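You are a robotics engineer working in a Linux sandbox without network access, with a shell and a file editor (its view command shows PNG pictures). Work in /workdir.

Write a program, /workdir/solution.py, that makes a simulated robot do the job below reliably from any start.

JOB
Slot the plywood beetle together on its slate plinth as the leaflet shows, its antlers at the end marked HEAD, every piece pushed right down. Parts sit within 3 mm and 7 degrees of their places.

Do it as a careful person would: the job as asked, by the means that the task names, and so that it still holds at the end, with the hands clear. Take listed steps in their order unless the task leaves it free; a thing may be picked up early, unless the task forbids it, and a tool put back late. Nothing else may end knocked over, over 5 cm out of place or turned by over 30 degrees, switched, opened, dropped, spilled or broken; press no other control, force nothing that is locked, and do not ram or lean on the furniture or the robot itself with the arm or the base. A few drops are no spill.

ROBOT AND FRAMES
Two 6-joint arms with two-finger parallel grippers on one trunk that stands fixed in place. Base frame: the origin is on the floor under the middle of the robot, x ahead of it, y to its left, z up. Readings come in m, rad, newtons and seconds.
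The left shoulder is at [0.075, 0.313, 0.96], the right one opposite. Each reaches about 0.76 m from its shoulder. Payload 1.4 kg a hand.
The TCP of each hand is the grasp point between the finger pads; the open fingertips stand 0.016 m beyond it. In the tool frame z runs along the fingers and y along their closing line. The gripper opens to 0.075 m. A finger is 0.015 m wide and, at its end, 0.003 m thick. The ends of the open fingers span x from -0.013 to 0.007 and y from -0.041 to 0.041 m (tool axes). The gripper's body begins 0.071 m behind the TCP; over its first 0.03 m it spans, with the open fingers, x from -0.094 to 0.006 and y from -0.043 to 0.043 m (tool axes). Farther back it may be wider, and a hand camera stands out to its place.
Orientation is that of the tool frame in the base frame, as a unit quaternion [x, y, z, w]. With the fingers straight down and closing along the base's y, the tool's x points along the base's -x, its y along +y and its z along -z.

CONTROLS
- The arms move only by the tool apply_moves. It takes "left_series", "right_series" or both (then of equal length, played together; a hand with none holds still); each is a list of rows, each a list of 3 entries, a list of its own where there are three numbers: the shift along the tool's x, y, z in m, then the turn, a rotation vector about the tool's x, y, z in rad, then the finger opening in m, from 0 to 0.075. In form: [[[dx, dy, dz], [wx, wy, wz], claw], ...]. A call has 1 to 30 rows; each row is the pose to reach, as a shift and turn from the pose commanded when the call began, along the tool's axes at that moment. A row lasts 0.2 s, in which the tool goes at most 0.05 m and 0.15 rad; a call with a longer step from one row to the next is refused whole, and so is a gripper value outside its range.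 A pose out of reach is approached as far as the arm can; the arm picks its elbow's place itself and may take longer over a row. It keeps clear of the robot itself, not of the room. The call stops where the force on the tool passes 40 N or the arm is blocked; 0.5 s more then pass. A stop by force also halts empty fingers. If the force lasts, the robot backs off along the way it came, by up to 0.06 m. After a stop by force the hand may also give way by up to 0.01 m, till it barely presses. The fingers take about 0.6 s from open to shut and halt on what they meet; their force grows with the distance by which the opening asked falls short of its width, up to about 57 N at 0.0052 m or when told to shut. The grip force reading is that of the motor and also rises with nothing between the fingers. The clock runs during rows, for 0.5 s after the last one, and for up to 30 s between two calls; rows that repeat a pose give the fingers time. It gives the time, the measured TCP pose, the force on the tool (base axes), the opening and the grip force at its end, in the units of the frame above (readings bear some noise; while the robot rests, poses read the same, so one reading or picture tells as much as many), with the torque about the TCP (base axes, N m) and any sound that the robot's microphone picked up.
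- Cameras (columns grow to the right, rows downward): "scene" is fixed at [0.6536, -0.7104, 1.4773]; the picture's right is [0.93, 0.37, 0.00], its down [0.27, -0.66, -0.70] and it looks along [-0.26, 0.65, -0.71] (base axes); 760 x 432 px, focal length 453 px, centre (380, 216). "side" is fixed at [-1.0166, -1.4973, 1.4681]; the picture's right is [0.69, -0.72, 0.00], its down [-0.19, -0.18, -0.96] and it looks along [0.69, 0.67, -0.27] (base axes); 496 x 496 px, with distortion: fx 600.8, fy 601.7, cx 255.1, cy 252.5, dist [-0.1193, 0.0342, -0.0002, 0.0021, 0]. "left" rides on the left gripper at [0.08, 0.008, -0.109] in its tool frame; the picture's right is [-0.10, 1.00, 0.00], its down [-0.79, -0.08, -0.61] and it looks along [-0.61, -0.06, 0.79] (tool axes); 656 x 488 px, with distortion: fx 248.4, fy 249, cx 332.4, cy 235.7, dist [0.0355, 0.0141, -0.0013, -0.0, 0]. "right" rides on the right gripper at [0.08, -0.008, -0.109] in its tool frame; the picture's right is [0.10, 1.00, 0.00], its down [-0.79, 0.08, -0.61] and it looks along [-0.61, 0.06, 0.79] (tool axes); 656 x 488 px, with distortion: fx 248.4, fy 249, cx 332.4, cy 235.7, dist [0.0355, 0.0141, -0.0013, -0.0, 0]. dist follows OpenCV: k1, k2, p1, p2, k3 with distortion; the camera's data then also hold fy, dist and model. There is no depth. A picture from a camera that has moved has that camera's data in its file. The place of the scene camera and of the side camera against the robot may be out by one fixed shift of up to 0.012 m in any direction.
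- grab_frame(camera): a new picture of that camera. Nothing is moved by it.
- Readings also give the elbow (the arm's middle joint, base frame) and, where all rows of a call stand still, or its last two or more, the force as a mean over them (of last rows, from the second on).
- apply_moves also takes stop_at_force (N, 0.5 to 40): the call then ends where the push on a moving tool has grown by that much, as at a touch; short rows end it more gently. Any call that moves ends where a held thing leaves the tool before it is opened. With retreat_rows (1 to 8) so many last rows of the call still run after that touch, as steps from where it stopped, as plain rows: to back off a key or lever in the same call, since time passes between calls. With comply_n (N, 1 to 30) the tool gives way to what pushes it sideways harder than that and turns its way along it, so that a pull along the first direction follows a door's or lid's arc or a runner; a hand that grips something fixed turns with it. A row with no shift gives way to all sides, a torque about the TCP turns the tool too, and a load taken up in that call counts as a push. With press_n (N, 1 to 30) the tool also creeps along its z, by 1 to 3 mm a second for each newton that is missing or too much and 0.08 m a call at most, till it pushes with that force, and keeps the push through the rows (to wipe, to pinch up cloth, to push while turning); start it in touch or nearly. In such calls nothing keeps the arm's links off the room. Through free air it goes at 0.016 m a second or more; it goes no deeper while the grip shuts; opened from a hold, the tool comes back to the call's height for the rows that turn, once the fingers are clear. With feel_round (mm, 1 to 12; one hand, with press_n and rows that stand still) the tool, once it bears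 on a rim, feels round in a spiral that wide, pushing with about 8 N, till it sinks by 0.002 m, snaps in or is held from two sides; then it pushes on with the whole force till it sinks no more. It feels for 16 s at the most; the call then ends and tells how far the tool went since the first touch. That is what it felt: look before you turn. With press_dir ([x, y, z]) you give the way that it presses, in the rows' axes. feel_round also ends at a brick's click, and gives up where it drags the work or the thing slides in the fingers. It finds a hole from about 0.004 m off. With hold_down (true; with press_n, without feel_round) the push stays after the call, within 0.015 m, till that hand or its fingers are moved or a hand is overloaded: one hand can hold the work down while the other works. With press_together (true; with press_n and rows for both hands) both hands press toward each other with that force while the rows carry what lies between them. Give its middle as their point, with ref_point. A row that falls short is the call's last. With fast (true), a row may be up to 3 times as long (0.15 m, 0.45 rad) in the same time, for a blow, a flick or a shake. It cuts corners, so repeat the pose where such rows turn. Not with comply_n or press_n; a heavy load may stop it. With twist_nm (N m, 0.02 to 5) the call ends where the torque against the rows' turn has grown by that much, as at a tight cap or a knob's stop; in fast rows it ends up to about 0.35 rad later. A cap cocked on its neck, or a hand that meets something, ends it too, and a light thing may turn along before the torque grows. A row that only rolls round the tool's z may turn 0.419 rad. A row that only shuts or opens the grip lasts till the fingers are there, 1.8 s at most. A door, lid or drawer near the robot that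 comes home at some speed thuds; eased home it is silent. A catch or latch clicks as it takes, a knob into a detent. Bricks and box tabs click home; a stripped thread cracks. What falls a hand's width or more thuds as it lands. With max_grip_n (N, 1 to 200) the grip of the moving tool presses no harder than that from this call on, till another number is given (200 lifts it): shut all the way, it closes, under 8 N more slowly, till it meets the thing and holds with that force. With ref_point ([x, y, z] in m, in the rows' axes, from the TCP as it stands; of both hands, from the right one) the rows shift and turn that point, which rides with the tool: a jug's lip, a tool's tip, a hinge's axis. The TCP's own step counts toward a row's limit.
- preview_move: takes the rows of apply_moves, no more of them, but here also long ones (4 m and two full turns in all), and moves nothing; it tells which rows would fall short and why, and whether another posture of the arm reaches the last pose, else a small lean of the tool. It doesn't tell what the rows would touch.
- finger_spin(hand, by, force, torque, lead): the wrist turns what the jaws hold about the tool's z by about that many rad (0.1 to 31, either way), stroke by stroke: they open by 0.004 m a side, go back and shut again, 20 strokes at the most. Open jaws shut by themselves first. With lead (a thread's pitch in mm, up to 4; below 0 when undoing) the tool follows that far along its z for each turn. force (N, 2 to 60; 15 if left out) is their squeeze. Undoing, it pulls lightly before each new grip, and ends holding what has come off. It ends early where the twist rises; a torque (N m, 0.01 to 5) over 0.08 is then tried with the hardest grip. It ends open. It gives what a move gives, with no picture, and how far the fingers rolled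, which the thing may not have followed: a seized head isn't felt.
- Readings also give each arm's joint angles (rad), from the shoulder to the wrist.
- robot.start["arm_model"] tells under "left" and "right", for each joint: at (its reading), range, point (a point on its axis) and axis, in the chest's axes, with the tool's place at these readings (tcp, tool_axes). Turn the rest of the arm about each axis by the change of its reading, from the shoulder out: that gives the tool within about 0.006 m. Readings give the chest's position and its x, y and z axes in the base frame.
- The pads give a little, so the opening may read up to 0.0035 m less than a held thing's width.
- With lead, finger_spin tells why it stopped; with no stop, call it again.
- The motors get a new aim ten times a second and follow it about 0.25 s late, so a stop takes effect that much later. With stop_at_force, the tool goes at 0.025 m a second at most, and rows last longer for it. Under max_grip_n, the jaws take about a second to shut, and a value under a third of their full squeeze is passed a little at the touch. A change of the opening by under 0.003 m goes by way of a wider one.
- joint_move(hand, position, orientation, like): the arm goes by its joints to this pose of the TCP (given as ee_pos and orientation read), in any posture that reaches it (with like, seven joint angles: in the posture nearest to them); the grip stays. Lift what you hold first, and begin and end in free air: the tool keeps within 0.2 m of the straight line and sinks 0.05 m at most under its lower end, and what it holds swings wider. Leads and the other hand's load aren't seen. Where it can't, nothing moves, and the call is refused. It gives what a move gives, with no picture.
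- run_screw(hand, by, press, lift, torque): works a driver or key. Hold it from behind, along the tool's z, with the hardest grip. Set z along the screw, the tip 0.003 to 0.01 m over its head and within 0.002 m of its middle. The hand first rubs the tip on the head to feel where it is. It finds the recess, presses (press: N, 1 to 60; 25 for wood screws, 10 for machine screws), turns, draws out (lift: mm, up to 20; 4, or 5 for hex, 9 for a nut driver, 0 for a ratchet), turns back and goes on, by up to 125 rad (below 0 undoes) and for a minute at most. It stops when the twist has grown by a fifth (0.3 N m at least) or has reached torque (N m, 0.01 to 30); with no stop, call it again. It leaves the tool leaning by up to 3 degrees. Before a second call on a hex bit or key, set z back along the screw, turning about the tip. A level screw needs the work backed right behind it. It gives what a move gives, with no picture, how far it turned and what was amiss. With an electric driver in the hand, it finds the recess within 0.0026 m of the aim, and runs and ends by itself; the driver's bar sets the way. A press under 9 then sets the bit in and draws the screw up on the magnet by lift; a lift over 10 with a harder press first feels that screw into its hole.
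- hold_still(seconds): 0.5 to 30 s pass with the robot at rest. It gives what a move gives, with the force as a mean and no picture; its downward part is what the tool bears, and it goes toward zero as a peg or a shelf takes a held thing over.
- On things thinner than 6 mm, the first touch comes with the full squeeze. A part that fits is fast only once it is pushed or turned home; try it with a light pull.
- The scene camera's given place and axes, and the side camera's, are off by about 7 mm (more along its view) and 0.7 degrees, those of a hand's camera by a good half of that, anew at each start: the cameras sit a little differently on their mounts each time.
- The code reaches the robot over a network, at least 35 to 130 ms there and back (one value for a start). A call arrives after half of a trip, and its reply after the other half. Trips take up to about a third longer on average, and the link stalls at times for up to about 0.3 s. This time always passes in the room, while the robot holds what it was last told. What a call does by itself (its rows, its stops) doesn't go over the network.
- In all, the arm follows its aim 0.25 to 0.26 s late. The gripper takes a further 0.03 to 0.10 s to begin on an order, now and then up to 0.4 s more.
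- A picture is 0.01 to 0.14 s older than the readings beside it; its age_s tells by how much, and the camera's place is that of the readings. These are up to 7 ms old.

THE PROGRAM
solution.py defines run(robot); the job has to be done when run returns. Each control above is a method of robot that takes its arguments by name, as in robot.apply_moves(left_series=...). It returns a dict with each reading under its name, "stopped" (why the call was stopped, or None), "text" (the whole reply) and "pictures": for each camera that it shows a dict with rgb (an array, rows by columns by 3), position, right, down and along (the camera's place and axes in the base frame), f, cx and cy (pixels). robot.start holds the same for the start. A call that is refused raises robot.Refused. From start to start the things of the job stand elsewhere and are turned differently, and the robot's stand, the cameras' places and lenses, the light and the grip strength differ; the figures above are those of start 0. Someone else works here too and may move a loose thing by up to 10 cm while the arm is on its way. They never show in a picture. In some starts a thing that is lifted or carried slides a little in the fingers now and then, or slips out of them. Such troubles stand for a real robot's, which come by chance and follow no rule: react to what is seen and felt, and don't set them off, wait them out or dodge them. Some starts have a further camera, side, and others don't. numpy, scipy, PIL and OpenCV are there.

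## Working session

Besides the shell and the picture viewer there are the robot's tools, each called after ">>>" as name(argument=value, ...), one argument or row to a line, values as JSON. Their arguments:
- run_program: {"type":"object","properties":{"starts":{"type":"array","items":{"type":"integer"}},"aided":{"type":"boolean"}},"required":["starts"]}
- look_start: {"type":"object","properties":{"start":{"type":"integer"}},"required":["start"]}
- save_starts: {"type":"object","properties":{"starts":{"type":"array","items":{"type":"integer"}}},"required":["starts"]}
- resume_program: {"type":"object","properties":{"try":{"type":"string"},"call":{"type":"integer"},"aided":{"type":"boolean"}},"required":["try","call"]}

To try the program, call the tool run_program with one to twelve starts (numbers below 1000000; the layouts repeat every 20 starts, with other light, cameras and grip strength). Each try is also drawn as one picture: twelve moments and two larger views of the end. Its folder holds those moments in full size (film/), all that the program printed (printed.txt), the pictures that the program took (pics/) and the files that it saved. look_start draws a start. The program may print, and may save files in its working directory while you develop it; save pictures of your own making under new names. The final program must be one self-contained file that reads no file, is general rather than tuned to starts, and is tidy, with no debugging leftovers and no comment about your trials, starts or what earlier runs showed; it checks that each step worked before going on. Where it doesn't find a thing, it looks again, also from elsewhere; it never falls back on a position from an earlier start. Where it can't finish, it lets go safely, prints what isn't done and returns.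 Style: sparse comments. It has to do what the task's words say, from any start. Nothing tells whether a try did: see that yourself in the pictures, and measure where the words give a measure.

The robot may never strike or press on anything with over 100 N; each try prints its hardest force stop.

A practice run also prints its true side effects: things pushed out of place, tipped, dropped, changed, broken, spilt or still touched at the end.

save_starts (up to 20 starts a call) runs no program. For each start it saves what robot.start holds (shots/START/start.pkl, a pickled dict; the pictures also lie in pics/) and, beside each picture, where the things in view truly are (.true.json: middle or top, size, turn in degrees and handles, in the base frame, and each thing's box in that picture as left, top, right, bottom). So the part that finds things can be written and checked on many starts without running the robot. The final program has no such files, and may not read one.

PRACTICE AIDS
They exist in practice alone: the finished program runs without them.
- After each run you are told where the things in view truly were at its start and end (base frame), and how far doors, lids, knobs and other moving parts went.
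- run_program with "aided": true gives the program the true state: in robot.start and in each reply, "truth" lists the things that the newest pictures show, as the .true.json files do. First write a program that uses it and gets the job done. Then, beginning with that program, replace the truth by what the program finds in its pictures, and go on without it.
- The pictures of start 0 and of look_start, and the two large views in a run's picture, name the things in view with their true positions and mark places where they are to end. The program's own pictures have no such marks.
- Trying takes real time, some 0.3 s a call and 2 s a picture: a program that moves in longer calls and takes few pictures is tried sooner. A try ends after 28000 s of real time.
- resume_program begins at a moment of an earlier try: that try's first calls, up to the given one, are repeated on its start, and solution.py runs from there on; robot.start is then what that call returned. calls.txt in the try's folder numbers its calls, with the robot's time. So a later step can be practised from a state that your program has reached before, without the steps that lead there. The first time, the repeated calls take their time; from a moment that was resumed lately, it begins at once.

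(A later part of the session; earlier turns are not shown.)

View /workdir/pics/a.png

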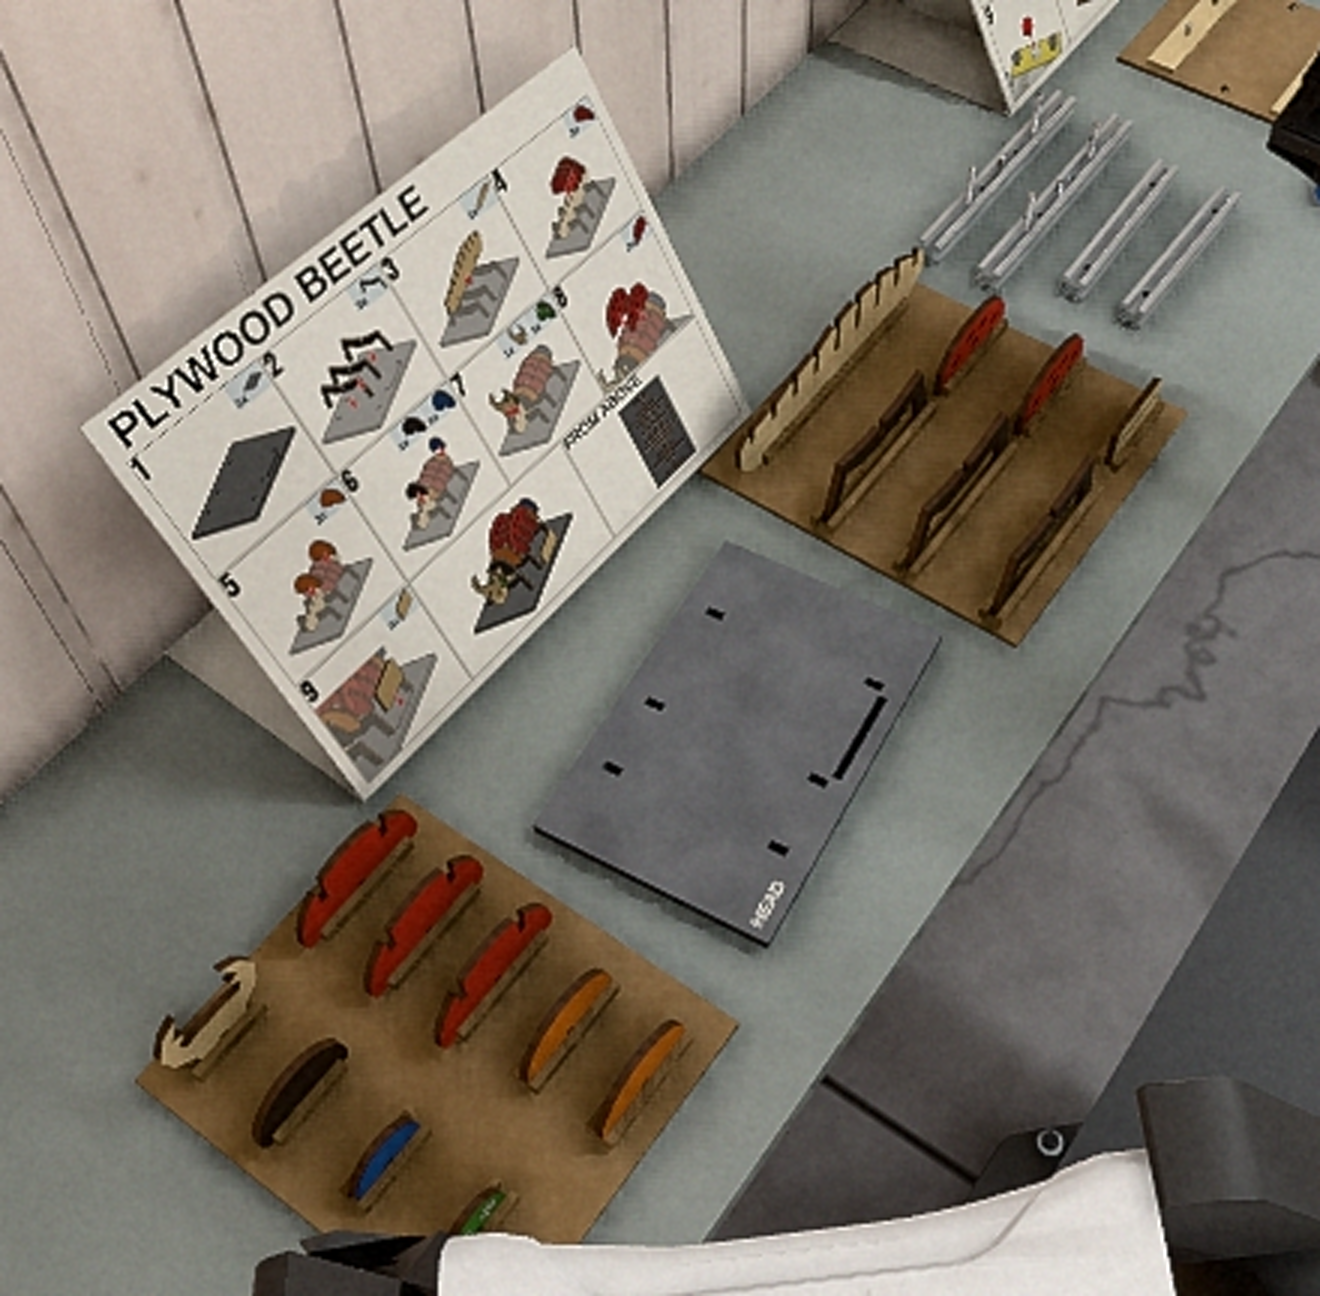

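```bash
cd /workdir; cat > dev/mot0.py <<'EOF'
import numpy as np, pickle, os, time
from scipy.spatial.transform import Rotation as Rot
DOWN=np.diag([-1.,1,-1])
def Rz(a): return Rot.from_rotvec([0,0,a]).as_matrix()
def Ry(a): return Rot.from_rotvec([0,a,0]).as_matrix()
def Rx(a): return Rot.from_rotvec([a,0,0]).as_matrix()
D=np.pi/180
LOG=[]
class Hand:
    def __init__(s,robot,side):
        s.r=robot;s.side=side;s.last=robot.start
        s.p,s.R=s.pose();s.w=0.075
    def pose(s):
        return np.array(s.last[s.side+'_ee_pos']),Rot.from_quat(s.last[s.side+'_orientation']).as_matrix()
    def go(s,p,R=None,w=None,v=0.03,om=0.12,hold=0,**kw):
        R=s.R if R is None else R; w=s.w if w is None else w
        p=np.array(p,float)
        rv=Rot.from_matrix(s.R.T@R).as_rotvec()
        n=max(1,int(np.ceil(max(np.linalg.norm(p-s.p)/v,np.linalg.norm(rv)/om))))
        P=[(s.p+(p-s.p)*k/n,s.R@Rot.from_rotvec(rv*k/n).as_matrix()) for k in range(1,n+1)]
        P+=[P[-1]]*hold
        while P:
            Q,P=P[:30],P[30:]
            rows=[[(s.R.T@(a-s.p)).tolist(),Rot.from_matrix(s.R.T@b).as_rotvec().tolist(),float(w)] for a,b in Q]
            s.last=s.r.apply_moves(**{s.side+'_series':rows},**kw)
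            s.p,s.R=Q[-1];s.w=w
            LOG.append(('move',s.side,s.p,s.R,{k:v for k,v in s.last.items() if k!='pictures'}))
            if s.last['stopped']:
                print('STOP',s.last['stopped']); s.p,s.R=s.pose();break
        a,b=s.pose()
        print(s.side,'t',s.last['clock'],'cmd',p.round(4),'err',((a-p)*1000).round(1),(Rot.from_matrix(b@R.T).as_rotvec()/D).round(2),'F',s.last[s.side+'_ft_force'],'w',s.last[s.side+'_width'],'pics',list(s.last.get('pictures',{})))
        return s.last
    def pic(s,name=None,tag=''):
        r=s.r.grab_frame(camera=name or s.side)
        LOG.append(('pic',name or s.side,tag,s.p,s.R,r))
        return r
def save(name='log.pkl'):
    pickle.dump(LOG,open(name,'wb'))
EOF
cat > dev/e1.py <<'EOF'
def run(robot):
    print(os.getcwd(),os.listdir('.'), os.path.exists('/workdir/dev/mot0.py'))
    print([a for a in dir(robot)])
    h=Hand(robot,'right')
    t=time.time()
    r=h.go([0.35,-0.1,1.0],DOWN)
    print(r['text']);print(r.keys());print(time.time()-t)
    R=Ry(-35*D)@DOWN
    n=np.array([-.89,0,.45])
    for f in (0.78,0.5,0.2):
        c=np.array([0.555,0,0.74])*(1-f)+np.array([0.692,0,1.01])*f
        for y in (-0.15,-0.05,0.05,0.15):
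            camp=c+[0,y,0]+n*0.17
            p=camp-R@np.array([0.08,-0.008,-0.109])
            h.go(p,R,hold=1)
            t=time.time()
            r=h.pic()
            print(time.time()-t)
    print(r['text']);print(r.keys())
    save()
EOF
cat dev/mot0.py dev/e1.py > solution.py
```

```text
(no output)
```

>>> run_program(
  starts=[3],
  aided=true,
)

```text
start 3: the program ran to its end; ended at 23 s after 25 calls; force stops 0; side effects: none; picture: runs/003_start3/film.png
truly, at the start (base frame, m): slate plinth middle [0.405, 0.01, 0.746], turned -100.0 degrees; leg arch middle [0.285, -0.225, 0.774], turned -90.0 degrees; leg arch middle [0.355, -0.225, 0.774], turned -90.0 degrees; leg arch middle [0.425, -0.225, 0.774], turned -90.0 degrees; beetle spine middle [0.5, -0.28, 0.778], turned -90.0 degrees; antlers middle [0.505, 0.37, 0.78], turned -90.0 degrees; head piece middle [0.31, 0.37, 0.765], turned -90.0 degrees; neck shield middle [0.44, 0.37, 0.768], turned -90.0 degrees; middle rib middle [0.285, 0.25, 0.769], turned -90.0 degrees; large rib middle [0.395, 0.25, 0.774], turned -90.0 degrees; large rib middle [0.45, 0.25, 0.774], turned -90.0 degrees; large rib middle [0.505, 0.25, 0.774], turned -90.0 degrees; middle rib middle [0.34, 0.25, 0.769], turned -90.0 degrees; tail rib middle [0.375, 0.37, 0.765], turned -90.0 degrees; wing case middle [0.355, -0.36, 0.769], turned -90.0 degrees; wing case middle [0.425, -0.36, 0.769], turned -90.0 degrees
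truly, at the end (base frame, m): slate plinth middle [0.405, 0.01, 0.746], turned -100.0 degrees; leg arch middle [0.285, -0.225, 0.774], turned -90.0 degrees; leg arch middle [0.355, -0.225, 0.774], turned -90.0 degrees; leg arch middle [0.425, -0.225, 0.774], turned -90.0 degrees; beetle spine middle [0.5, -0.28, 0.778], turned -90.0 degrees; antlers middle [0.505, 0.37, 0.78], turned -90.0 degrees; head piece middle [0.31, 0.37, 0.765], turned -90.0 degrees; neck shield middle [0.44, 0.37, 0.768], turned -90.0 degrees; middle rib middle [0.285, 0.25, 0.769], turned -90.0 degrees; large rib middle [0.395, 0.25, 0.774], turned -90.0 degrees; large rib middle [0.45, 0.25, 0.774], turned -90.0 degrees; large rib middle [0.505, 0.25, 0.774], turned -90.0 degrees; middle rib middle [0.34, 0.25, 0.769], turned -90.0 degrees; tail rib middle [0.375, 0.37, 0.765], turned -90.0 degrees; wing case middle [0.355, -0.36, 0.769], turned -90.0 degrees; wing case middle [0.425, -0.36, 0.769], turned -90.0 degrees
ight_joint angles: [0.541, 0.468, 0.0, 1.159, 1.508, 1.566, 0.546]
right_elbow: [0.1789, -0.228, 1.196]
right joints allow a turn about the tool's z of: [1.571, -2.618]
chest position: [-0.0001, -0.0, 0.9601]
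chest axes: [[1.0, 0.0, 0.0], [0.0, 1.0, 0.0], [0.0, 0.0, 1.0]]
dict_keys(['stopped', 'text', 'clock', 'left_ee_pos', 'left_orientation', 'left_ft_force', 'left_wrist_torque', 'left_width', 'left_grip_force', 'left_joint angles', 'left_elbow', 'right_ee_pos', 'right_orientation', 'right_ft_force', 'right_wrist_torque', 'right_width', 'right_grip_force', 'right_joint angles', 'right_elbow', "right joints allow a turn about the tool's z of", 'chest position', 'chest axes', 'truth', 'pictures'])
1.0308330059051514
right t 3.3 cmd [ 0.6386 -0.142   0.9837] err [-88.8  14.3  -1.1] [ 0.33 11.21  0.1 ] F [-4.1, -1.6, -1.8] w 0.075 pics []
1.401608943939209
right t 4.2 cmd [ 0.6386 -0.042   0.9837] err [-88.4 -84.2  -0.3] [ 0.29 10.99  0.21] F [1.4, 0.7, -1.3] w 0.075 pics []
1.0659513473510742
right t 5.2 cmd [0.6386 0.058  0.9837] err [ -89.4 -180.    -9. ] [-0.47 11.57 -0.03] F [1.5, -0.2, -4.1] w 0.075 pics []
1.334251880645752
right t 6.2 cmd [0.6386 0.158  0.9837] err [ -90.5 -276.1   -9.2] [-0.4  11.57  0.12] F [2.6, -0.4, -1.5] w 0.075 pics []
0.9263215065002441
right t 9.3 cmd [ 0.6003 -0.142   0.9081] err [-101.5 -274.5    9.9] [-1.000e-02  1.018e+01 -3.600e-01] F [4.1, -1.7, 2.0] w 0.075 pics []
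1.179964303970337
right t 11.0 cmd [ 0.6003 -0.042   0.9081] err [-102.1 -274.7    4.2] [ 0.48 10.99  0.39] F [4.7, -0.1, 0.7] w 0.075 pics []
1.3968780040740967
right t 12.7 cmd [0.6003 0.058  0.9081] err [-102.  -274.6   12.2] [0.62 9.46 0.32] F [-5.6, -1.7, -1.1] w 0.075 pics []
1.1864290237426758
right t 14.3 cmd [0.6003 0.158  0.9081] err [-101.9 -274.    11.9] [0.62 9.82 0.32] F [-8.1, -4.6, -1.7] w 0.075 pics []
1.091907024383545
right t 17.4 cmd [ 0.5592 -0.142   0.8271] err [-113.9 -273.2   21.2] [-0.01  9.82 -0.36] F [0.4, 1.4, 1.3] w 0.075 pics []
1.447880744934082
right t 19.1 cmd [ 0.5592 -0.042   0.8271] err [-115.7 -273.9   12.4] [ 0.51 10.76  0.28] F [4.8, -1.1, -0.7] w 0.075 pics []
1.4058001041412354
right t 21.0 cmd [0.5592 0.058  0.8271] err [-115.2 -273.7   19. ] [0.62 9.57 0.32] F [-4.9, -2.6, 0.7] w 0.075 pics []
1.126645565032959
right t 22.7 cmd [0.5592 0.158  0.8271] err [-114.7 -274.5   18.9] [0.7  9.82 0.46] F [-3.4, -2.5, -1.1] w 0.075 pics []
1.4253575801849365
taken
dict_keys(['stopped', 'text', 'taken', 'truth', 'pictures'])
```

```bash
cd /workdir; ls runs/003_start3 runs/003_start3/pics; head -c 2500 runs/003_start3/printed.txt; cat runs/003_start3/calls.txt | head; python3 -c "
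import pickle
L=pickle.load(open('runs/003_start3/log.pkl','rb'))
print(L[1][4]['text']); print(L[3][4]['text'])
print(L[2][5]['truth'])
print({k:v for k,v in L[2][5]['pictures']['right'].items() if k!='rgb'})
"
```

```text
runs/003_start3:
calls.txt
film
film.png
log.pkl
pics
printed.txt
solution.py

runs/003_start3/pics:
000_left.json
000_left.png
000_right.json
000_right.png
000_scene.json
000_scene.png
000_side.json
000_side.png
003_right.json
003_right.png
005_right.json
005_right.png
008_right.json
008_right.png
010_right.json
010_right.png
012_right.json
012_right.png
015_right.json
015_right.png
017_right.json
017_right.png
019_right.json
019_right.png
022_right.json
022_right.png
024_right.json
024_right.png
026_right.json
026_right.png
029_right.json
029_right.png
/workdir/runs/003_start3 ['.link', 'solution.py', 'printed.txt', 'pics'] True
['Refused', '__class__', '__delattr__', '__dict__', '__dir__', '__doc__', '__eq__', '__firstlineno__', '__format__', '__ge__', '__getattr__', '__getattribute__', '__getstate__', '__gt__', '__hash__', '__init__', '__init_subclass__', '__le__', '__lt__', '__module__', '__ne__', '__new__', '__reduce__', '__reduce_ex__', '__repr__', '__setattr__', '__sizeof__', '__static_attributes__', '__str__', '__subclasshook__', '__weakref__', '_answer', '_n', 'start']
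right t 1.1 cmd [ 0.35 -0.1   1.  ] err [-1.3  1.4  1.2] [ 0.34 -0.11 -0.34] F [-9.2, -4.2, -4.1] w 0.075 pics []
clock: 1.1
left_ee_pos: [0.2448, 0.4843, 0.9823]
left_orientation: [-0.003, 1.0, 0.009, -0.002]
left_ft_force: [-0.2, -1.0, -0.8]
left_wrist_torque: [-0.02, -0.03, 0.01]
left_width: 0.075
left_grip_force: 0.1
left_joint angles: [-0.67, 0.075, 0.0, 1.74, 1.318, 1.587, -0.665]
left_elbow: [0.0911, 0.3249, 1.223]
right_ee_pos: [0.3487, -0.0986, 1.0012]
right_orientation: [0.003, 1.0, 0.003, 0.001]
right_ft_force: [-9.2, -4.2, -4.1]
right_wrist_torque: [0.09, -0.05, -0.03]
right_width: 0.075
right_grip_force: 0.1
right_joint angles: [0.541, 0.468, 0.0, 1.159, 1.508, 1.566, 0.546]
right_elbow: [0.1789, -0.228, 1.196]
right joints allow a turn about the tool's z of: [1.571, -2.618]
chest position: [-0.0001, -0.0, 0.9601]
chest axes: [[1.0, 0.0, 0.0], [0.0, 1.0, 0.0], [0.0, 0.0, 1.0]]
dict_keys(['stopped', 'text', 'clock', 'left_ee_pos', 'left_orientation', 'left_ft_force', 'left_wrist_torque', 'left_width', 'left_grip_force', 'left_joint angles', 'left_elbow', 'right_ee_pos', 'right_orientation', 'right_ft_force', 'right_wrist_torque', 'right_width', 'right_grip_force', 'right_joint angles', 'right_elbow', "right joints allow a turn about the tool's z of", 'chest position', 'chest axes', 'truth', 'pictures'])
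1.0308330059051514
right t 3.3 cmd [ 0.6386 -0.142   0.9837] err [-88.8  14.3  -1.1] [ 0.33 11.21  0.1 ] F [-4.1, -1.6, -1.8] w 0.075 pics []
1.401608943939209
right t 4.2 cmd [ 0.6386 -0.042   0.9837] err [-88.4 -84.2  -0.3] [ 0.29 10.99  0.21] F [1.4, 0.7, -1.3] w 0.075 pics []
1.0659513473510742
right t 5.2 cmd [0.6386 0.058  0.9837] err [ -89.4 -180.    -9. ] [-0.47 11.57 -0.03] F [1.5, -0.2, -4.1] w 0.075 pics []
1.334251880645752
right t 6.2 cmd [0.6386 0.158  0.9837] err [ -90.5 -276.1   -9.2] [-0.4  11.57  0.12] F [2.6, -0.4, -1.5] w 0.075 pics []
0.9263215065002441
right t 9.3 cmd [ 0.6003 -0.142   0.9081] err [1 1.1 s apply_moves
2 3.3 s apply_moves
3 3.4 s grab_frame
4 4.2 s apply_moves
5 4.3 s grab_frame
6 5.2 s apply_moves
7 5.3 s grab_frame
8 6.2 s apply_moves
9 6.3 s grab_frame
10 9.3 s apply_moves
clock: 3.3
left_ee_pos: [0.2448, 0.4843, 0.9823]
left_orientation: [-0.002, 1.0, 0.009, -0.001]
left_ft_force: [-0.1, -0.5, -0.5]
left_wrist_torque: [-0.03, 0.02, -0.01]
left_width: 0.075
left_grip_force: 0.0
left_joint angles: [-0.67, 0.075, 0.0, 1.74, 1.318, 1.587, -0.665]
left_elbow: [0.0911, 0.3249, 1.223]
right_ee_pos: [0.5498, -0.1277, 0.9826]
right_orientation: [0.0, 0.978, 0.003, 0.206]
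right_ft_force: [-4.1, -1.6, -1.8]
right_wrist_torque: [0.06, -0.05, -0.03]
right_width: 0.075
right_grip_force: 0.0
right_joint angles: [0.354, 1.009, 0.0, 0.305, 1.433, 1.705, 0.326]
right_elbow: [0.2879, -0.216, 1.1012]
right hand out of reach, approached as far as the arm can: row 8 (row 8: the arm can't take that pose from this posture; short by 0.028 m and 0.052 rad)
right joints allow a turn about the tool's z of: [1.745, 0.0]
chest position: [-0.0001, -0.0, 0.9601]
chest axes: [[1.0, 0.0, 0.0], [0.0, 1.0, 0.0], [0.0, 0.0, 1.0]]
clock: 4.2
left_ee_pos: [0.2448, 0.4843, 0.9823]
left_orientation: [-0.003, 1.0, 0.009, -0.001]
left_ft_force: [-0.2, -0.7, -0.1]
left_wrist_torque: [0.0, -0.02, 0.0]
left_width: 0.075
left_grip_force: 0.0
left_joint angles: [-0.67, 0.075, 0.0, 1.74, 1.318, 1.587, -0.665]
left_elbow: [0.0911, 0.3249, 1.223]
right_ee_pos: [0.5502, -0.1262, 0.9834]
right_orientation: [-0.001, 0.978, 0.003, 0.208]
right_ft_force: [1.4, 0.7, -1.3]
right_wrist_torque: [0.0, 0.12, 0.04]
right_width: 0.075
right_grip_force: 0.0
right_joint angles: [0.356, 1.037, 0.0, 0.246, 1.461, 1.707, 0.328]
right_elbow: [0.2919, -0.214, 1.0942]
right hand out of reach, approached as far as the arm can: row 1 (row 1: the arm can't take that pose from this posture; short by 0.022 m and 0.0 rad)
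right joints allow a turn about the tool's z of: [1.745, 0.0]
chest position: [-0.0001, -0.0, 0.9601]
chest axes: [[1.0, 0.0, 0.0], [0.0, 1.0, 0.0], [0.0, 0.0, 1.0]]
[{'name': 'slate plinth', 'centre': [0.405, 0.01, 0.746], 'size': [0.26, 0.17, 0.012], 'yaw': -100.0, 'tilt': 0, 'foot_top_z': [0.74, 0.752]}, {'name': 'leg arch', 'centre': [0.285, -0.225, 0.774], 'size': [0.134, 0.006, 0.057], 'yaw': -90.0, 'tilt': 0, 'foot_top_z': [0.746, 0.803]}, {'name': 'leg arch', 'centre': [0.355, -0.225, 0.774], 'size': [0.134, 0.006, 0.057], 'yaw': -90.0, 'tilt': 0, 'foot_top_z': [0.746, 0.803]}, {'name': 'leg arch', 'centre': [0.425, -0.225, 0.774], 'size': [0.134, 0.006, 0.057], 'yaw': -90.0, 'tilt': 0, 'foot_top_z': [0.746, 0.803]}, {'name': 'beetle spine', 'centre': [0.5, -0.28, 0.778], 'size': [0.252, 0.006, 0.064], 'yaw': -90.0, 'tilt': 0, 'foot_top_z': [0.746, 0.81]}, {'name': 'antlers', 'centre': [0.505, 0.37, 0.78], 'size': [0.074, 0.006, 0.069], 'yaw': -90.0, 'tilt': 0, 'foot_top_z': [0.746, 0.815]}, {'name': 'head piece', 'centre': [0.31, 0.37, 0.765], 'size': [0.048, 0.006, 0.038], 'yaw': -90.0, 'tilt': 0, 'foot_top_z': [0.746, 0.784]}, {'name': 'neck shield', 'centre': [0.44, 0.37, 0.768], 'size': [0.072, 0.006, 0.045], 'yaw': -90.0, 'tilt': 0, 'foot_top_z': [0.746, 0.791]}, {'name': 'middle rib', 'centre': [0.285, 0.25, 0.769], 'size': [0.08, 0.006, 0.047], 'yaw': -90.0, 'tilt': 0, 'foot_top_z': [0.746, 0.793]}, {'name': 'large rib', 'centre': [0.395, 0.25, 0.774], 'size': [0.104, 0.006, 0.056], 'yaw': -90.0, 'tilt': 0, 'foot_top_z': [0.746, 0.802]}, {'name': 'large rib', 'centre': [0.45, 0.25, 0.774], 'size': [0.104, 0.006, 0.056], 'yaw': -90.0, 'tilt': 0, 'foot_top_z': [0.746, 0.802]}, {'name': 'large rib', 'centre': [0.505, 0.25, 0.774], 'size': [0.104, 0.006, 0.056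], 'yaw': -90.0, 'tilt': 0, 'foot_top_z': [0.746, 0.802]}, {'name': 'middle rib', 'centre': [0.34, 0.25, 0.769], 'size': [0.08, 0.006, 0.047], 'yaw': -90.0, 'tilt': 0, 'foot_top_z': [0.746, 0.793]}, {'name': 'tail rib', 'centre': [0.375, 0.37, 0.765], 'size': [0.052, 0.006, 0.038], 'yaw': -90.0, 'tilt': 0, 'foot_top_z': [0.746, 0.784]}, {'name': 'wing case', 'centre': [0.355, -0.36, 0.769], 'size': [0.096, 0.006, 0.046], 'yaw': -90.0, 'tilt': 0, 'foot_top_z': [0.746, 0.792]}, {'name': 'wing case', 'centre': [0.425, -0.36, 0.769], 'size': [0.096, 0.006, 0.046], 'yaw': -90.0, 'tilt': 0, 'foot_top_z': [0.746, 0.792]}]
{'position': array([ 0.4325, -0.1375,  1.0502]), 'right': array([-0.0901,  0.9954, -0.034 ]), 'down': array([0.4744, 0.0729, 0.8773]), 'along': array([ 0.8758,  0.0628, -0.4787]), 'f': 248.4, 'cx': 332.4, 'cy': 235.7, 'fy': 249.0, 'dist': array([ 0.0355,  0.0141, -0.0013, -0.    ,  0.    ]), 'model': 'radial', 'age_s': 0.039}
```

View /workdir/runs/003_start3/film.png

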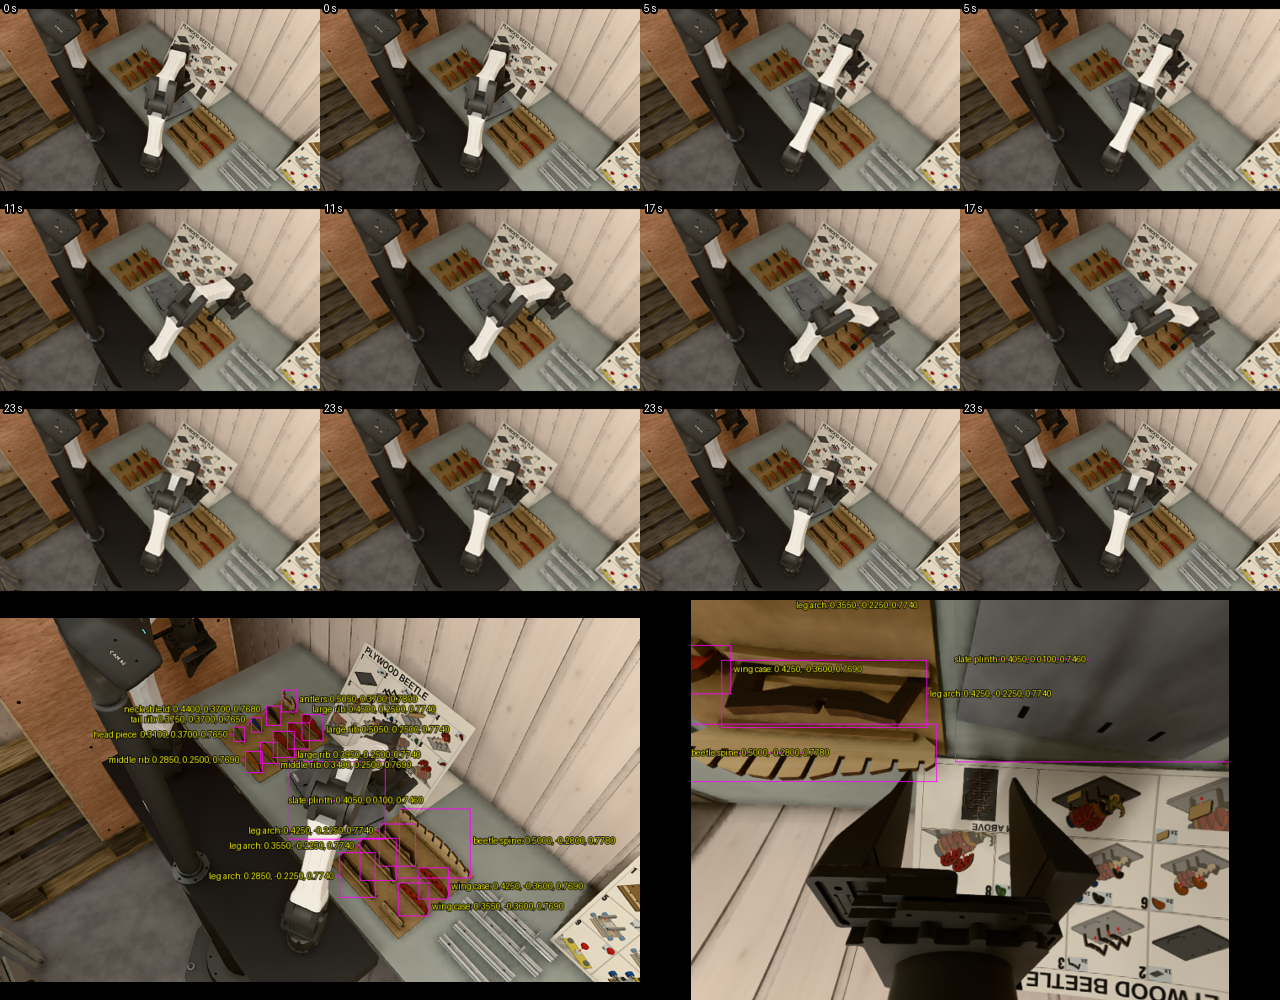

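```bash
cd /workdir; cat > dev/kin0.py <<'EOF'
import numpy as np
from scipy.spatial.transform import Rotation as Rot
def rod(a,t):
    K=np.array([[0,-a[2],a[1]],[a[2],0,-a[0]],[-a[1],a[0],0]])
    return np.eye(3)+np.sin(t)*K+(1-np.cos(t))*K@K
class Kin:
    J=[0,1,3,4,5,6]
    def __init__(s,start,side):
        m=start['arm_model'][side]; c=np.array(start['chest position'])
        s.at=np.array(m['at'])[s.J]; s.rng=np.array(m['range'])[s.J]
        s.pt=np.array(m['point'])[s.J]+c; s.ax=np.array(m['axis'])[s.J]; s.ax/=np.linalg.norm(s.ax,axis=1)[:,None]
        s.p0=np.array(m['tcp'])+c; s.R0=Rot.from_matrix(np.array(m['tool_axes']).T).as_matrix()
    def fk(s,q,full=False):
        R=np.eye(3);t=np.zeros(3);P=[];A=[]
        for i in range(6):
            P.append(R@s.pt[i]+t);A.append(R@s.ax[i])
            Ri=rod(s.ax[i],q[i]-s.at[i]); t=t+R@(s.pt[i]-Ri@s.pt[i]); R=R@Ri
        p=R@s.p0+t; R=R@s.R0
        if full: return p,R,np.array(P),np.array(A)
        return p,R
    def ik(s,p,R,q=None,m=0.0):
        q=s.at.copy() if q is None else np.array(q,float)
        for it in range(60):
            a,b,P,A=s.fk(q,True)
            e=np.r_[p-a,0.2*Rot.from_matrix(R@b.T).as_rotvec()]
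            if np.linalg.norm(e)<1e-5: break
            J=np.vstack([np.cross(A,a-P).T,0.2*A.T])
            dq=np.linalg.solve(J.T@J+1e-5*np.eye(6),J.T@e)
            dq*=min(1,0.4/np.abs(dq).max())
            q=np.clip(q+dq,s.rng[:,0]+m,s.rng[:,1]-m)
        return q,np.linalg.norm(e)
EOF
python3 -c "
import sys,pickle; sys.path.insert(0,'dev')
from kin0 import *
from mot0 import *
np.set_printoptions(precision=4,suppress=True,linewidth=200)
st=pickle.load(open('shots/3/start.pkl','rb'))
k=Kin(st,'right')
L=pickle.load(open('runs/003_start3/log.pkl','rb'))
for l in L:
    if l[0]=='move':
        r=l[4];p,R=k.fk(np.array(r['right_joint angles'])[k.J])
        print((p-r['right_ee_pos'])*1000,Rot.from_matrix(R@Rot.from_quat(r['right_orientation']).as_matrix().T).as_rotvec()/D)
print(k.fk(np.array([0,0,np.pi/2,np.pi/2,np.pi/2,0]),True))
for side,sg in (('right',-1),('left',1)):
  k=Kin(st,side)
  for name,p in (('spine',[.65,-.23,.80]),('spine',[.65,-.33,.80]),('ant',[.655,.42,.79]),('ant',[.655,.32,.79]),('lr',[.655,.2,.79]),('lr',[.655,.3,.79]),('pl',[.534,-.021,.80]),('pl',[.55,.075,.80]),('pl',[.55,.075,.86]),('pl',[.469,.128,.80]),('pl',[.478,-.094,.8])):
    for yaw in (-90,90):
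        out=[]
        for tilt in (-30,-15,0,15,30):
            R=Rz(yaw*D)@Ry(tilt*D)@DOWN
            q,e=k.ik(np.array(p),R,[0,.8,.8,1.3,1.57,0])
            out.append(round(e*1000,1))
        print(side,name,p,yaw,out)
"
```

```text
[-0.0388 -0.342   0.2246] [ 0.0844 -0.0584  0.0532]
[-0.0038 -0.1117  0.1563] [ 0.0118 -0.0151  0.0636]
[ 0.0447 -0.6047  0.0384] [ 0.0425  0.0124 -0.0822]
[-0.153  -0.5956 -0.2556] [ 0.      0.182  -0.1119]
[-0.3474  0.2472 -0.1942] [0.0446 0.1265 0.0054]
[-0.0436 -0.5309  0.1179] [ 0.0199 -0.0016 -0.1165]
[-0.1748  0.0745  0.3544] [ 0.0674 -0.0678 -0.033 ]
[ 0.0629 -0.3804  0.0137] [-0.0492 -0.0089  0.0163]
[ 0.1343 -0.258   0.0805] [ 0.0771 -0.0484 -0.043 ]
[-0.0594  0.5583 -0.0767] [0.0074 0.0669 0.0234]
[0.2925 0.3868 0.3459] [ 0.069  -0.023   0.0548]
[-0.3252 -0.0882  0.1422] [0.0208 0.0483 0.0057]
[ 0.1835 -0.2463  0.6933] [-0.0069 -0.0731 -0.102 ]
(array([ 0.2809, -0.3   ,  1.0438]), array([[-1.    ,  0.0001, -0.0001],
       [ 0.0001,  1.    ,  0.0001],
       [ 0.0001,  0.0001, -1.    ]]), array([[ 0.0599, -0.3   ,  0.9192],
       [ 0.0799, -0.3   ,  0.9601],
       [ 0.0799, -0.3   ,  1.2241],
       [ 0.3249, -0.3   ,  1.2841],
       [ 0.3644, -0.3   ,  1.2101],
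       [ 0.3249, -0.3   ,  1.1748]]), array([[ 0.    ,  0.    ,  1.    ],
       [ 0.0001,  1.    ,  0.    ],
       [ 0.0001,  1.    ,  0.    ],
       [ 0.0001,  1.    , -0.    ],
       [-1.    ,  0.0001,  0.0001],
       [-0.0002,  0.0001, -1.    ]]))
right spine [0.65, -0.23, 0.8] -90 [np.float64(56.5), np.float64(53.1), np.float64(63.2), np.float64(57.0), np.float64(60.8)]
right spine [0.65, -0.23, 0.8] 90 [np.float64(57.5), np.float64(60.5), np.float64(71.9), np.float64(71.2), np.float64(80.0)]
right spine [0.65, -0.33, 0.8] -90 [np.float64(53.0), np.float64(54.4), np.float64(66.3), np.float64(63.9), np.float64(71.1)]
right spine [0.65, -0.33, 0.8] 90 [np.float64(52.8), np.float64(50.9), np.float64(62.6), np.float64(57.7), np.float64(62.7)]
right ant [0.655, 0.42, 0.79] -90 [np.float64(403.8), np.float64(392.5), np.float64(378.7), np.float64(339.2), np.float64(307.4)]
right ant [0.655, 0.42, 0.79] 90 [np.float64(331.3), np.float64(383.1), np.float64(424.6), np.float64(454.8), np.float64(468.7)]
right ant [0.655, 0.32, 0.79] -90 [np.float64(331.5), np.float64(316.2), np.float64(304.0), np.float64(266.5), np.float64(233.7)]
right ant [0.655, 0.32, 0.79] 90 [np.float64(260.4), np.float64(309.5), np.float64(350.5), np.float64(376.5), np.float64(391.3)]
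right lr [0.655, 0.2, 0.79] -90 [np.float64(251.8), np.float64(231.2), np.float64(198.8), np.float64(186.9), np.float64(155.8)]
right lr [0.655, 0.2, 0.79] 90 [np.float64(185.9), np.float64(229.6), np.float64(266.5), np.float64(288.5), np.float64(304.1)]
right lr [0.655, 0.3, 0.79] -90 [np.float64(317.6), np.float64(301.5), np.float64(289.6), np.float64(252.6), np.float64(219.8)]
right lr [0.655, 0.3, 0.79] 90 [np.float64(247.1), np.float64(295.4), np.float64(336.1), np.float64(361.3), np.float64(376.3)]
right pl [0.534, -0.021, 0.8] -90 [np.float64(57.7), np.float64(27.0), np.float64(0.0), np.float64(0.0), np.float64(0.0)]
right pl [0.534, -0.021, 0.8] 90 [np.float64(0.0), np.float64(12.6), np.float64(41.6), np.float64(54.6), np.float64(81.4)]
right pl [0.55, 0.075, 0.8] -90 [np.float64(98.5), np.float64(76.5), np.float64(70.9), np.float64(32.8), np.float64(10.3)]
right pl [0.55, 0.075, 0.8] 90 [np.float64(38.5), np.float64(74.8), np.float64(111.5), np.float64(140.7), np.float64(144.0)]
right pl [0.55, 0.075, 0.86] -90 [np.float64(104.9), np.float64(82.4), np.float64(58.8), np.float64(42.3), np.float64(53.5)]
right pl [0.55, 0.075, 0.86] 90 [np.float64(50.4), np.float64(77.3), np.float64(101.2), np.float64(120.8), np.float64(145.9)]
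right pl [0.469, 0.128, 0.8] -90 [np.float64(109.6), np.float64(84.2), np.float64(68.8), np.float64(45.8), np.float64(45.7)]
right pl [0.469, 0.128, 0.8] 90 [np.float64(3.2), np.float64(47.8), np.float64(94.4), np.float64(114.5), np.float64(131.9)]
right pl [0.478, -0.094, 0.8] -90 [np.float64(24.0), np.float64(0.0), np.float64(0.0), np.float64(0.0), np.float64(0.0)]
right pl [0.478, -0.094, 0.8] 90 [np.float64(0.0), np.float64(0.0), np.float64(0.0), np.float64(0.0), np.float64(75.9)]
left spine [0.65, -0.23, 0.8] -90 [np.float64(200.6), np.float64(245.7), np.float64(284.1), np.float64(304.6), np.float64(320.5)]
left spine [0.65, -0.23, 0.8] 90 [np.float64(265.9), np.float64(246.3), np.float64(228.3), np.float64(203.0), np.float64(170.5)]
left spine [0.65, -0.33, 0.8] -90 [np.float64(264.5), np.float64(313.9), np.float64(355.2), np.float64(379.4), np.float64(394.5)]
left spine [0.65, -0.33, 0.8] 90 [np.float64(333.9), np.float64(318.8), np.float64(308.9), np.float64(271.1), np.float64(237.7)]
left ant [0.655, 0.42, 0.79] -90 [np.float64(69.6), np.float64(65.4), np.float64(71.0), np.float64(61.6), np.float64(59.9)]
left ant [0.655, 0.42, 0.79] 90 [np.float64(62.8), np.float64(72.2), np.float64(85.8), np.float64(90.5), np.float64(100.4)]
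left ant [0.655, 0.32, 0.79] -90 [np.float64(58.4), np.float64(58.2), np.float64(66.4), np.float64(65.3), np.float64(70.5)]
left ant [0.655, 0.32, 0.79] 90 [np.float64(59.2), np.float64(60.9), np.float64(68.9), np.float64(69.3), np.float64(75.8)]
left lr [0.655, 0.2, 0.79] -90 [np.float64(62.0), np.float64(69.2), np.float64(81.2), np.float64(84.9), np.float64(94.2)]
left lr [0.655, 0.2, 0.79] 90 [np.float64(66.1), np.float64(62.7), np.float64(68.9), np.float64(61.5), np.float64(61.7)]
left lr [0.655, 0.3, 0.79] -90 [np.float64(58.3), np.float64(59.2), np.float64(67.3), np.float64(66.9), np.float64(72.8)]
left lr [0.655, 0.3, 0.79] 90 [np.float64(58.4), np.float64(59.2), np.float64(67.4), np.float64(67.0), np.float64(72.8)]
left pl [0.534, -0.021, 0.8] -90 [np.float64(0.0), np.float64(35.7), np.float64(64.0), np.float64(76.6), np.float64(102.5)]
left pl [0.534, -0.021, 0.8] 90 [np.float64(70.5), np.float64(42.6), np.float64(21.8), np.float64(0.0), np.float64(0.0)]
left pl [0.55, 0.075, 0.8] -90 [np.float64(0.0), np.float64(1.6), np.float64(26.7), np.float64(53.6), np.float64(65.6)]
left pl [0.55, 0.075, 0.8] 90 [np.float64(47.4), np.float64(17.2), np.float64(0.0), np.float64(0.0), np.float64(0.0)]
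left pl [0.55, 0.075, 0.86] -90 [np.float64(0.0), np.float64(12.3), np.float64(33.3), np.float64(50.8), np.float64(78.1)]
left pl [0.55, 0.075, 0.86] 90 [np.float64(79.4), np.float64(69.5), np.float64(47.4), np.float64(0.0), np.float64(0.0)]
left pl [0.469, 0.128, 0.8] -90 [np.float64(0.0), np.float64(0.0), np.float64(0.0), np.float64(0.0), np.float64(0.0)]
left pl [0.469, 0.128, 0.8] 90 [np.float64(12.4), np.float64(0.0), np.float64(0.0), np.float64(0.0), np.float64(0.0)]
left pl [0.478, -0.094, 0.8] -90 [np.float64(0.0), np.float64(31.8), np.float64(69.8), np.float64(93.5), np.float64(115.4)]
left pl [0.478, -0.094, 0.8] 90 [np.float64(95.1), np.float64(68.4), np.float64(50.4), np.float64(33.3), np.float64(31.9)]
```

```bash
cd /workdir; cat > dev/mot1.py <<'EOF'
import numpy as np, pickle, os, time
from scipy.spatial.transform import Rotation as Rot
from kin0 import Kin
np.set_printoptions(precision=4,suppress=True,linewidth=200)
DOWN=np.diag([-1.,1,-1])
def Rz(a): return Rot.from_rotvec([0,0,a]).as_matrix()
def Ry(a): return Rot.from_rotvec([0,a,0]).as_matrix()
def Rx(a): return Rot.from_rotvec([a,0,0]).as_matrix()
D=np.pi/180
LOG=[]
CAM={'left':np.array([0.08,0.008,-0.109]),'right':np.array([0.08,-0.008,-0.109])}
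class Hand:
    def __init__(s,robot,side):
        s.r=robot;s.side=side;s.last=robot.start
        st=robot.start if 'arm_model' in robot.start else pickle.load(open('/workdir/shots/0/start.pkl','rb'))
        s.k=Kin(st,side); s.k.rng[2,0]=0.3
        s.p,s.R=s.pose();s.w=min(0.075,s.last[side+'_width']); s.q=np.array(s.last[side+'_joint angles'])[s.k.J]
    def pose(s):
        return np.array(s.last[s.side+'_ee_pos']),Rot.from_quat(s.last[s.side+'_orientation']).as_matrix()
    def can(s,p,R):
        for q0 in (s.q,[0,.8,.8,1.3,1.57,0]):
            q,e=s.k.ik(np.array(p,float),R,q0,0.02)
            if e<2e-4: return q
        return None
    def go(s,p,R=None,w=None,v=0.03,om=0.12,hold=0,joint=False,quiet=False,**kw):
        R=s.R if R is None else R; w=s.w if w is None else w
        p=np.array(p,float)
        q=s.can(p,R)
        if q is None: print('UNREACHABLE',p); return None
        rv=Rot.from_matrix(s.R.T@R).as_rotvec()
        n=max(1,int(np.ceil(max(np.linalg.norm(p-s.p)/v,np.linalg.norm(rv)/om))))
        P=[(s.p+(p-s.p)*k/n,s.R@Rot.from_rotvec(rv*k/n).as_matrix()) for k in range(1,n+1)]
        if joint or any(s.can(*a) is None for a in P):
            q0=s.can(s.p,s.R); q0=s.q if q0 is None else q0
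            while True:
                P=[s.k.fk(q0+(q-q0)*k/n) for k in range(1,n+1)]
                Z=[(s.p,s.R)]+P
                if all(np.linalg.norm(a[0]-b[0])<max(v,0.01) and Rot.from_matrix(a[1].T@b[1]).magnitude()<om*1.1 for a,b in zip(Z,Z[1:])): break
                n+=1
            P[-1]=(p,R)
        P+=[P[-1]]*hold
        while P:
            Q,P=P[:30],P[30:]
            rows=[[(s.R.T@(a-s.p)).tolist(),Rot.from_matrix(s.R.T@b).as_rotvec().tolist(),float(w)] for a,b in Q]
            s.last=s.r.apply_moves(**{s.side+'_series':rows},**kw)
            s.p,s.R=Q[-1];s.w=w;s.q=np.array(s.last[s.side+'_joint angles'])[s.k.J]
            LOG.append(('move',s.side,s.p,s.R,{k:v for k,v in s.last.items() if k!='pictures'}))
            extra=[l for l in s.last['text'].split('\n') if not l.startswith(('left_','right_','clock','chest','left joints','right joints'))]
            if extra: print('   >>',extra)
            if s.last['stopped'] or 'out of reach' in s.last['text']:
                print('STOP',s.last['stopped']); s.p,s.R=s.pose();break
        a,b=s.pose()
        if not quiet: print(s.side,'t',s.last['clock'],'cmd',p.round(4),'err',((a-p)*1000).round(1),(Rot.from_matrix(b@R.T).as_rotvec()/D).round(2),'F',s.last[s.side+'_ft_force'],'w',s.last[s.side+'_width'],s.last[s.side+'_grip_force'])
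        return s.last
    def pic(s,name=None,tag=''):
        r=s.r.grab_frame(camera=name or s.side)
        LOG.append(('pic',name or s.side,tag,{k:v for k,v in s.last.items() if k!='pictures'},r))
        return r
def save(name='log.pkl'):
    pickle.dump(LOG,open(name,'wb'))
EOF
cat > solution.py <<'EOF'
import sys; sys.path.insert(0,'/workdir/dev')
from mot1 import *
def run(robot):
    h=Hand(robot,'right'); l=Hand(robot,'left')
    l.go([0.25,0.46,0.96],DOWN)
    h.go([0.33,-0.1,0.98],DOWN)
    n=np.array([-.89,0,.45])
    for hand,ys in ((h,(-0.15,-0.05)),(l,(0.15,0.05))):
      if hand is l: l.go([0.33,0.2,0.98],DOWN)
      for f,tilt in ((0.72,50),(0.45,45),(0.16,35)):
        c=np.array([0.505,0,0.74])*(1-f)+np.array([0.642,0,1.01])*f
        R=Ry(-tilt*D)@DOWN
        for y in ys:
            p=c+[0,y,0]+n*0.04+R[:,0]*-0.012
            if hand.go(p,R,hold=1): hand.pic()
      hand.go([0.33,ys[0]*1.3,0.96],DOWN)
      hand.go([0.25,np.sign(ys[0])*.45,0.96],DOWN)
    save()
EOF
```

```text
(no output)
```

>>> run_program(
  starts=[4],
  aided=true,
)

```text
start 4: the program ran to its end; ended at 39 s after 31 calls; force stops 0; side effects: none; picture: runs/004_start4/film.png
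truly, at the start (base frame, m): slate plinth middle [0.319, 0.029, 0.746], turned 70.0 degrees; leg arch middle [0.235, -0.225, 0.774], turned -90.0 degrees; leg arch middle [0.305, -0.225, 0.774], turned -90.0 degrees; leg arch middle [0.375, -0.225, 0.774], turned -90.0 degrees; beetle spine middle [0.45, -0.28, 0.778], turned -90.0 degrees; antlers middle [0.455, 0.37, 0.78], turned -90.0 degrees; head piece middle [0.26, 0.37, 0.765], turned -90.0 degrees; neck shield middle [0.39, 0.37, 0.768], turned -90.0 degrees; middle rib middle [0.235, 0.25, 0.769], turned -90.0 degrees; large rib middle [0.345, 0.25, 0.774], turned -90.0 degrees; large rib middle [0.4, 0.25, 0.774], turned -90.0 degrees; large rib middle [0.455, 0.25, 0.774], turned -90.0 degrees; middle rib middle [0.29, 0.25, 0.769], turned -90.0 degrees; tail rib middle [0.325, 0.37, 0.765], turned -90.0 degrees; wing case middle [0.305, -0.36, 0.769], turned -90.0 degrees; wing case middle [0.375, -0.36, 0.769], turned -90.0 degrees
truly, at the end (base frame, m): slate plinth middle [0.319, 0.029, 0.746], turned 70.0 degrees; leg arch middle [0.235, -0.225, 0.774], turned -90.0 degrees; leg arch middle [0.305, -0.225, 0.774], turned -90.0 degrees; leg arch middle [0.375, -0.225, 0.774], turned -90.0 degrees; beetle spine middle [0.45, -0.28, 0.778], turned -90.0 degrees; antlers middle [0.455, 0.37, 0.78], turned -90.0 degrees; head piece middle [0.26, 0.37, 0.765], turned -90.0 degrees; neck shield middle [0.39, 0.37, 0.768], turned -90.0 degrees; middle rib middle [0.235, 0.25, 0.769], turned -90.0 degrees; large rib middle [0.345, 0.25, 0.774], turned -90.0 degrees; large rib middle [0.4, 0.25, 0.774], turned -90.0 degrees; large rib middle [0.455, 0.25, 0.774], turned -90.0 degrees; middle rib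 middle [0.29, 0.25, 0.769], turned -90.0 degrees; tail rib middle [0.325, 0.37, 0.765], turned -90.0 degrees; wing case middle [0.305, -0.36, 0.769], turned -90.0 degrees; wing case middle [0.375, -0.36, 0.769], turned -90.0 degrees
left t 2.5 cmd [0.25 0.46 0.96] err [-5.2 -1.4 -0.2] [0.11 0.57 0.34] F [-1.6, -2.7, -2.3] w 0.0751 0.0
right t 3.4 cmd [ 0.33 -0.1   0.98] err [-2.9  3.  -7.8] [-0.11  0.8   0.  ] F [0.0, 1.4, -1.3] w 0.0751 0.0
right t 6.0 cmd [ 0.5758 -0.15    0.9616] err [0.6 3.7 8.9] [ 0.72 -0.57  0.08] F [0.5, 0.2, 2.5] w 0.0751 0.1
right t 7.7 cmd [ 0.5758 -0.05    0.9616] err [-2.4 -2.5  4. ] [ 0.32 -0.31  0.4 ] F [-7.5, -5.8, -2.0] w 0.0751 0.1
right t 9.6 cmd [ 0.5395 -0.15    0.888 ] err [ 0.8 -0.4 -3.6] [-0.12  0.84 -0.3 ] F [8.4, 3.6, -0.4] w 0.0751 0.0
right t 11.2 cmd [ 0.5395 -0.05    0.888 ] err [-0.1 -1.7  3.1] [ 0.7  -0.39  0.41] F [-5.2, -4.3, -0.1] w 0.0751 0.1
right t 13.1 cmd [ 0.5011 -0.15    0.8081] err [8.5 3.  7.3] [ 0.83 -1.83 -0.34] F [2.6, 1.9, 1.3] w 0.0751 0.1
right t 14.8 cmd [ 0.5011 -0.05    0.8081] err [-1.1 -0.3  6.1] [ 0.81 -0.38  0.49] F [-4.6, -3.8, 0.8] w 0.0751 0.1
right t 17.5 cmd [ 0.33  -0.195  0.96 ] err [-1.5  0.2 -7.3] [-1.03  0.69 -0.23] F [-1.2, -0.1, -2.9] w 0.0751 0.1
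right t 19.9 cmd [ 0.25 -0.45  0.96] err [-3.9  1.4 -0.4] [-0.57  0.8  -0.23] F [-3.8, 4.0, -1.3] w 0.0751 0.0
left t 22.4 cmd [0.33 0.2  0.98] err [-2.6  0.1  1. ] [-0.34 -0.23 -0.11] F [-2.4, 2.4, -2.0] w 0.0751 0.0
left t 25.0 cmd [0.5758 0.15   0.9616] err [-0.8  2.8  9.6] [-0.87 -0.41  0.23] F [0.9, 0.5, 2.3] w 0.0751 0.1
left t 26.7 cmd [0.5758 0.05   0.9616] err [-2.8  1.9  1.3] [-0.21 -0.16 -0.35] F [-6.0, 4.6, -1.7] w 0.0751 0.1
left t 28.6 cmd [0.5395 0.15   0.888 ] err [-3.  -3.2 -6.3] [0.25 0.84 0.6 ] F [5.0, -2.7, -0.6] w 0.0751 0.1
left t 30.2 cmd [0.5395 0.05   0.888 ] err [-0.5  0.1  3.2] [-0.49 -0.18 -0.33] F [-4.9, 4.2, 0.3] w 0.0751 0.0
left t 32.1 cmd [0.5011 0.15   0.8081] err [-4.5 -1.2 -7.9] [0.4  0.92 0.25] F [4.5, -2.7, -1.8] w 0.0751 0.0
left t 33.8 cmd [0.5011 0.05   0.8081] err [-1.7 -0.4  1.9] [-0.48 -0.28 -0.39] F [-4.7, 4.2, 0.0] w 0.0751 0.0
left t 36.5 cmd [0.33  0.195 0.96 ] err [-0.5 -2.6 -3.3] [0.57 0.23 0.  ] F [3.6, -2.4, -1.3] w 0.0751 0.1
left t 38.8 cmd [0.25 0.45 0.96] err [-2.  -0.5  1.7] [0.34 0.46 0.34] F [-2.5, -3.2, -2.3] w 0.0751 0.1
```

```bash
cd /workdir; python3 -c "
import pickle,cv2,numpy as np
L=pickle.load(open('runs/004_start4/log.pkl','rb'))
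P=[l[4]['pictures'][l[1]]['rgb'][::-1,::-1,::-1] for l in L if l[0]=='pic']
order=[[6,7,1,0],[8,9,3,2],[10,11,5,4]]
for k,o in enumerate(order):
    ims=[cv2.resize(P[i][130:,:],None,fx=1.5,fy=1.5,interpolation=cv2.INTER_CUBIC) for i in o]
    cv2.imwrite(f'pics/leaf{k}.png',np.vstack([np.hstack(ims[:2]),np.hstack(ims[2:])]))
"
```

```text
(no output)
```

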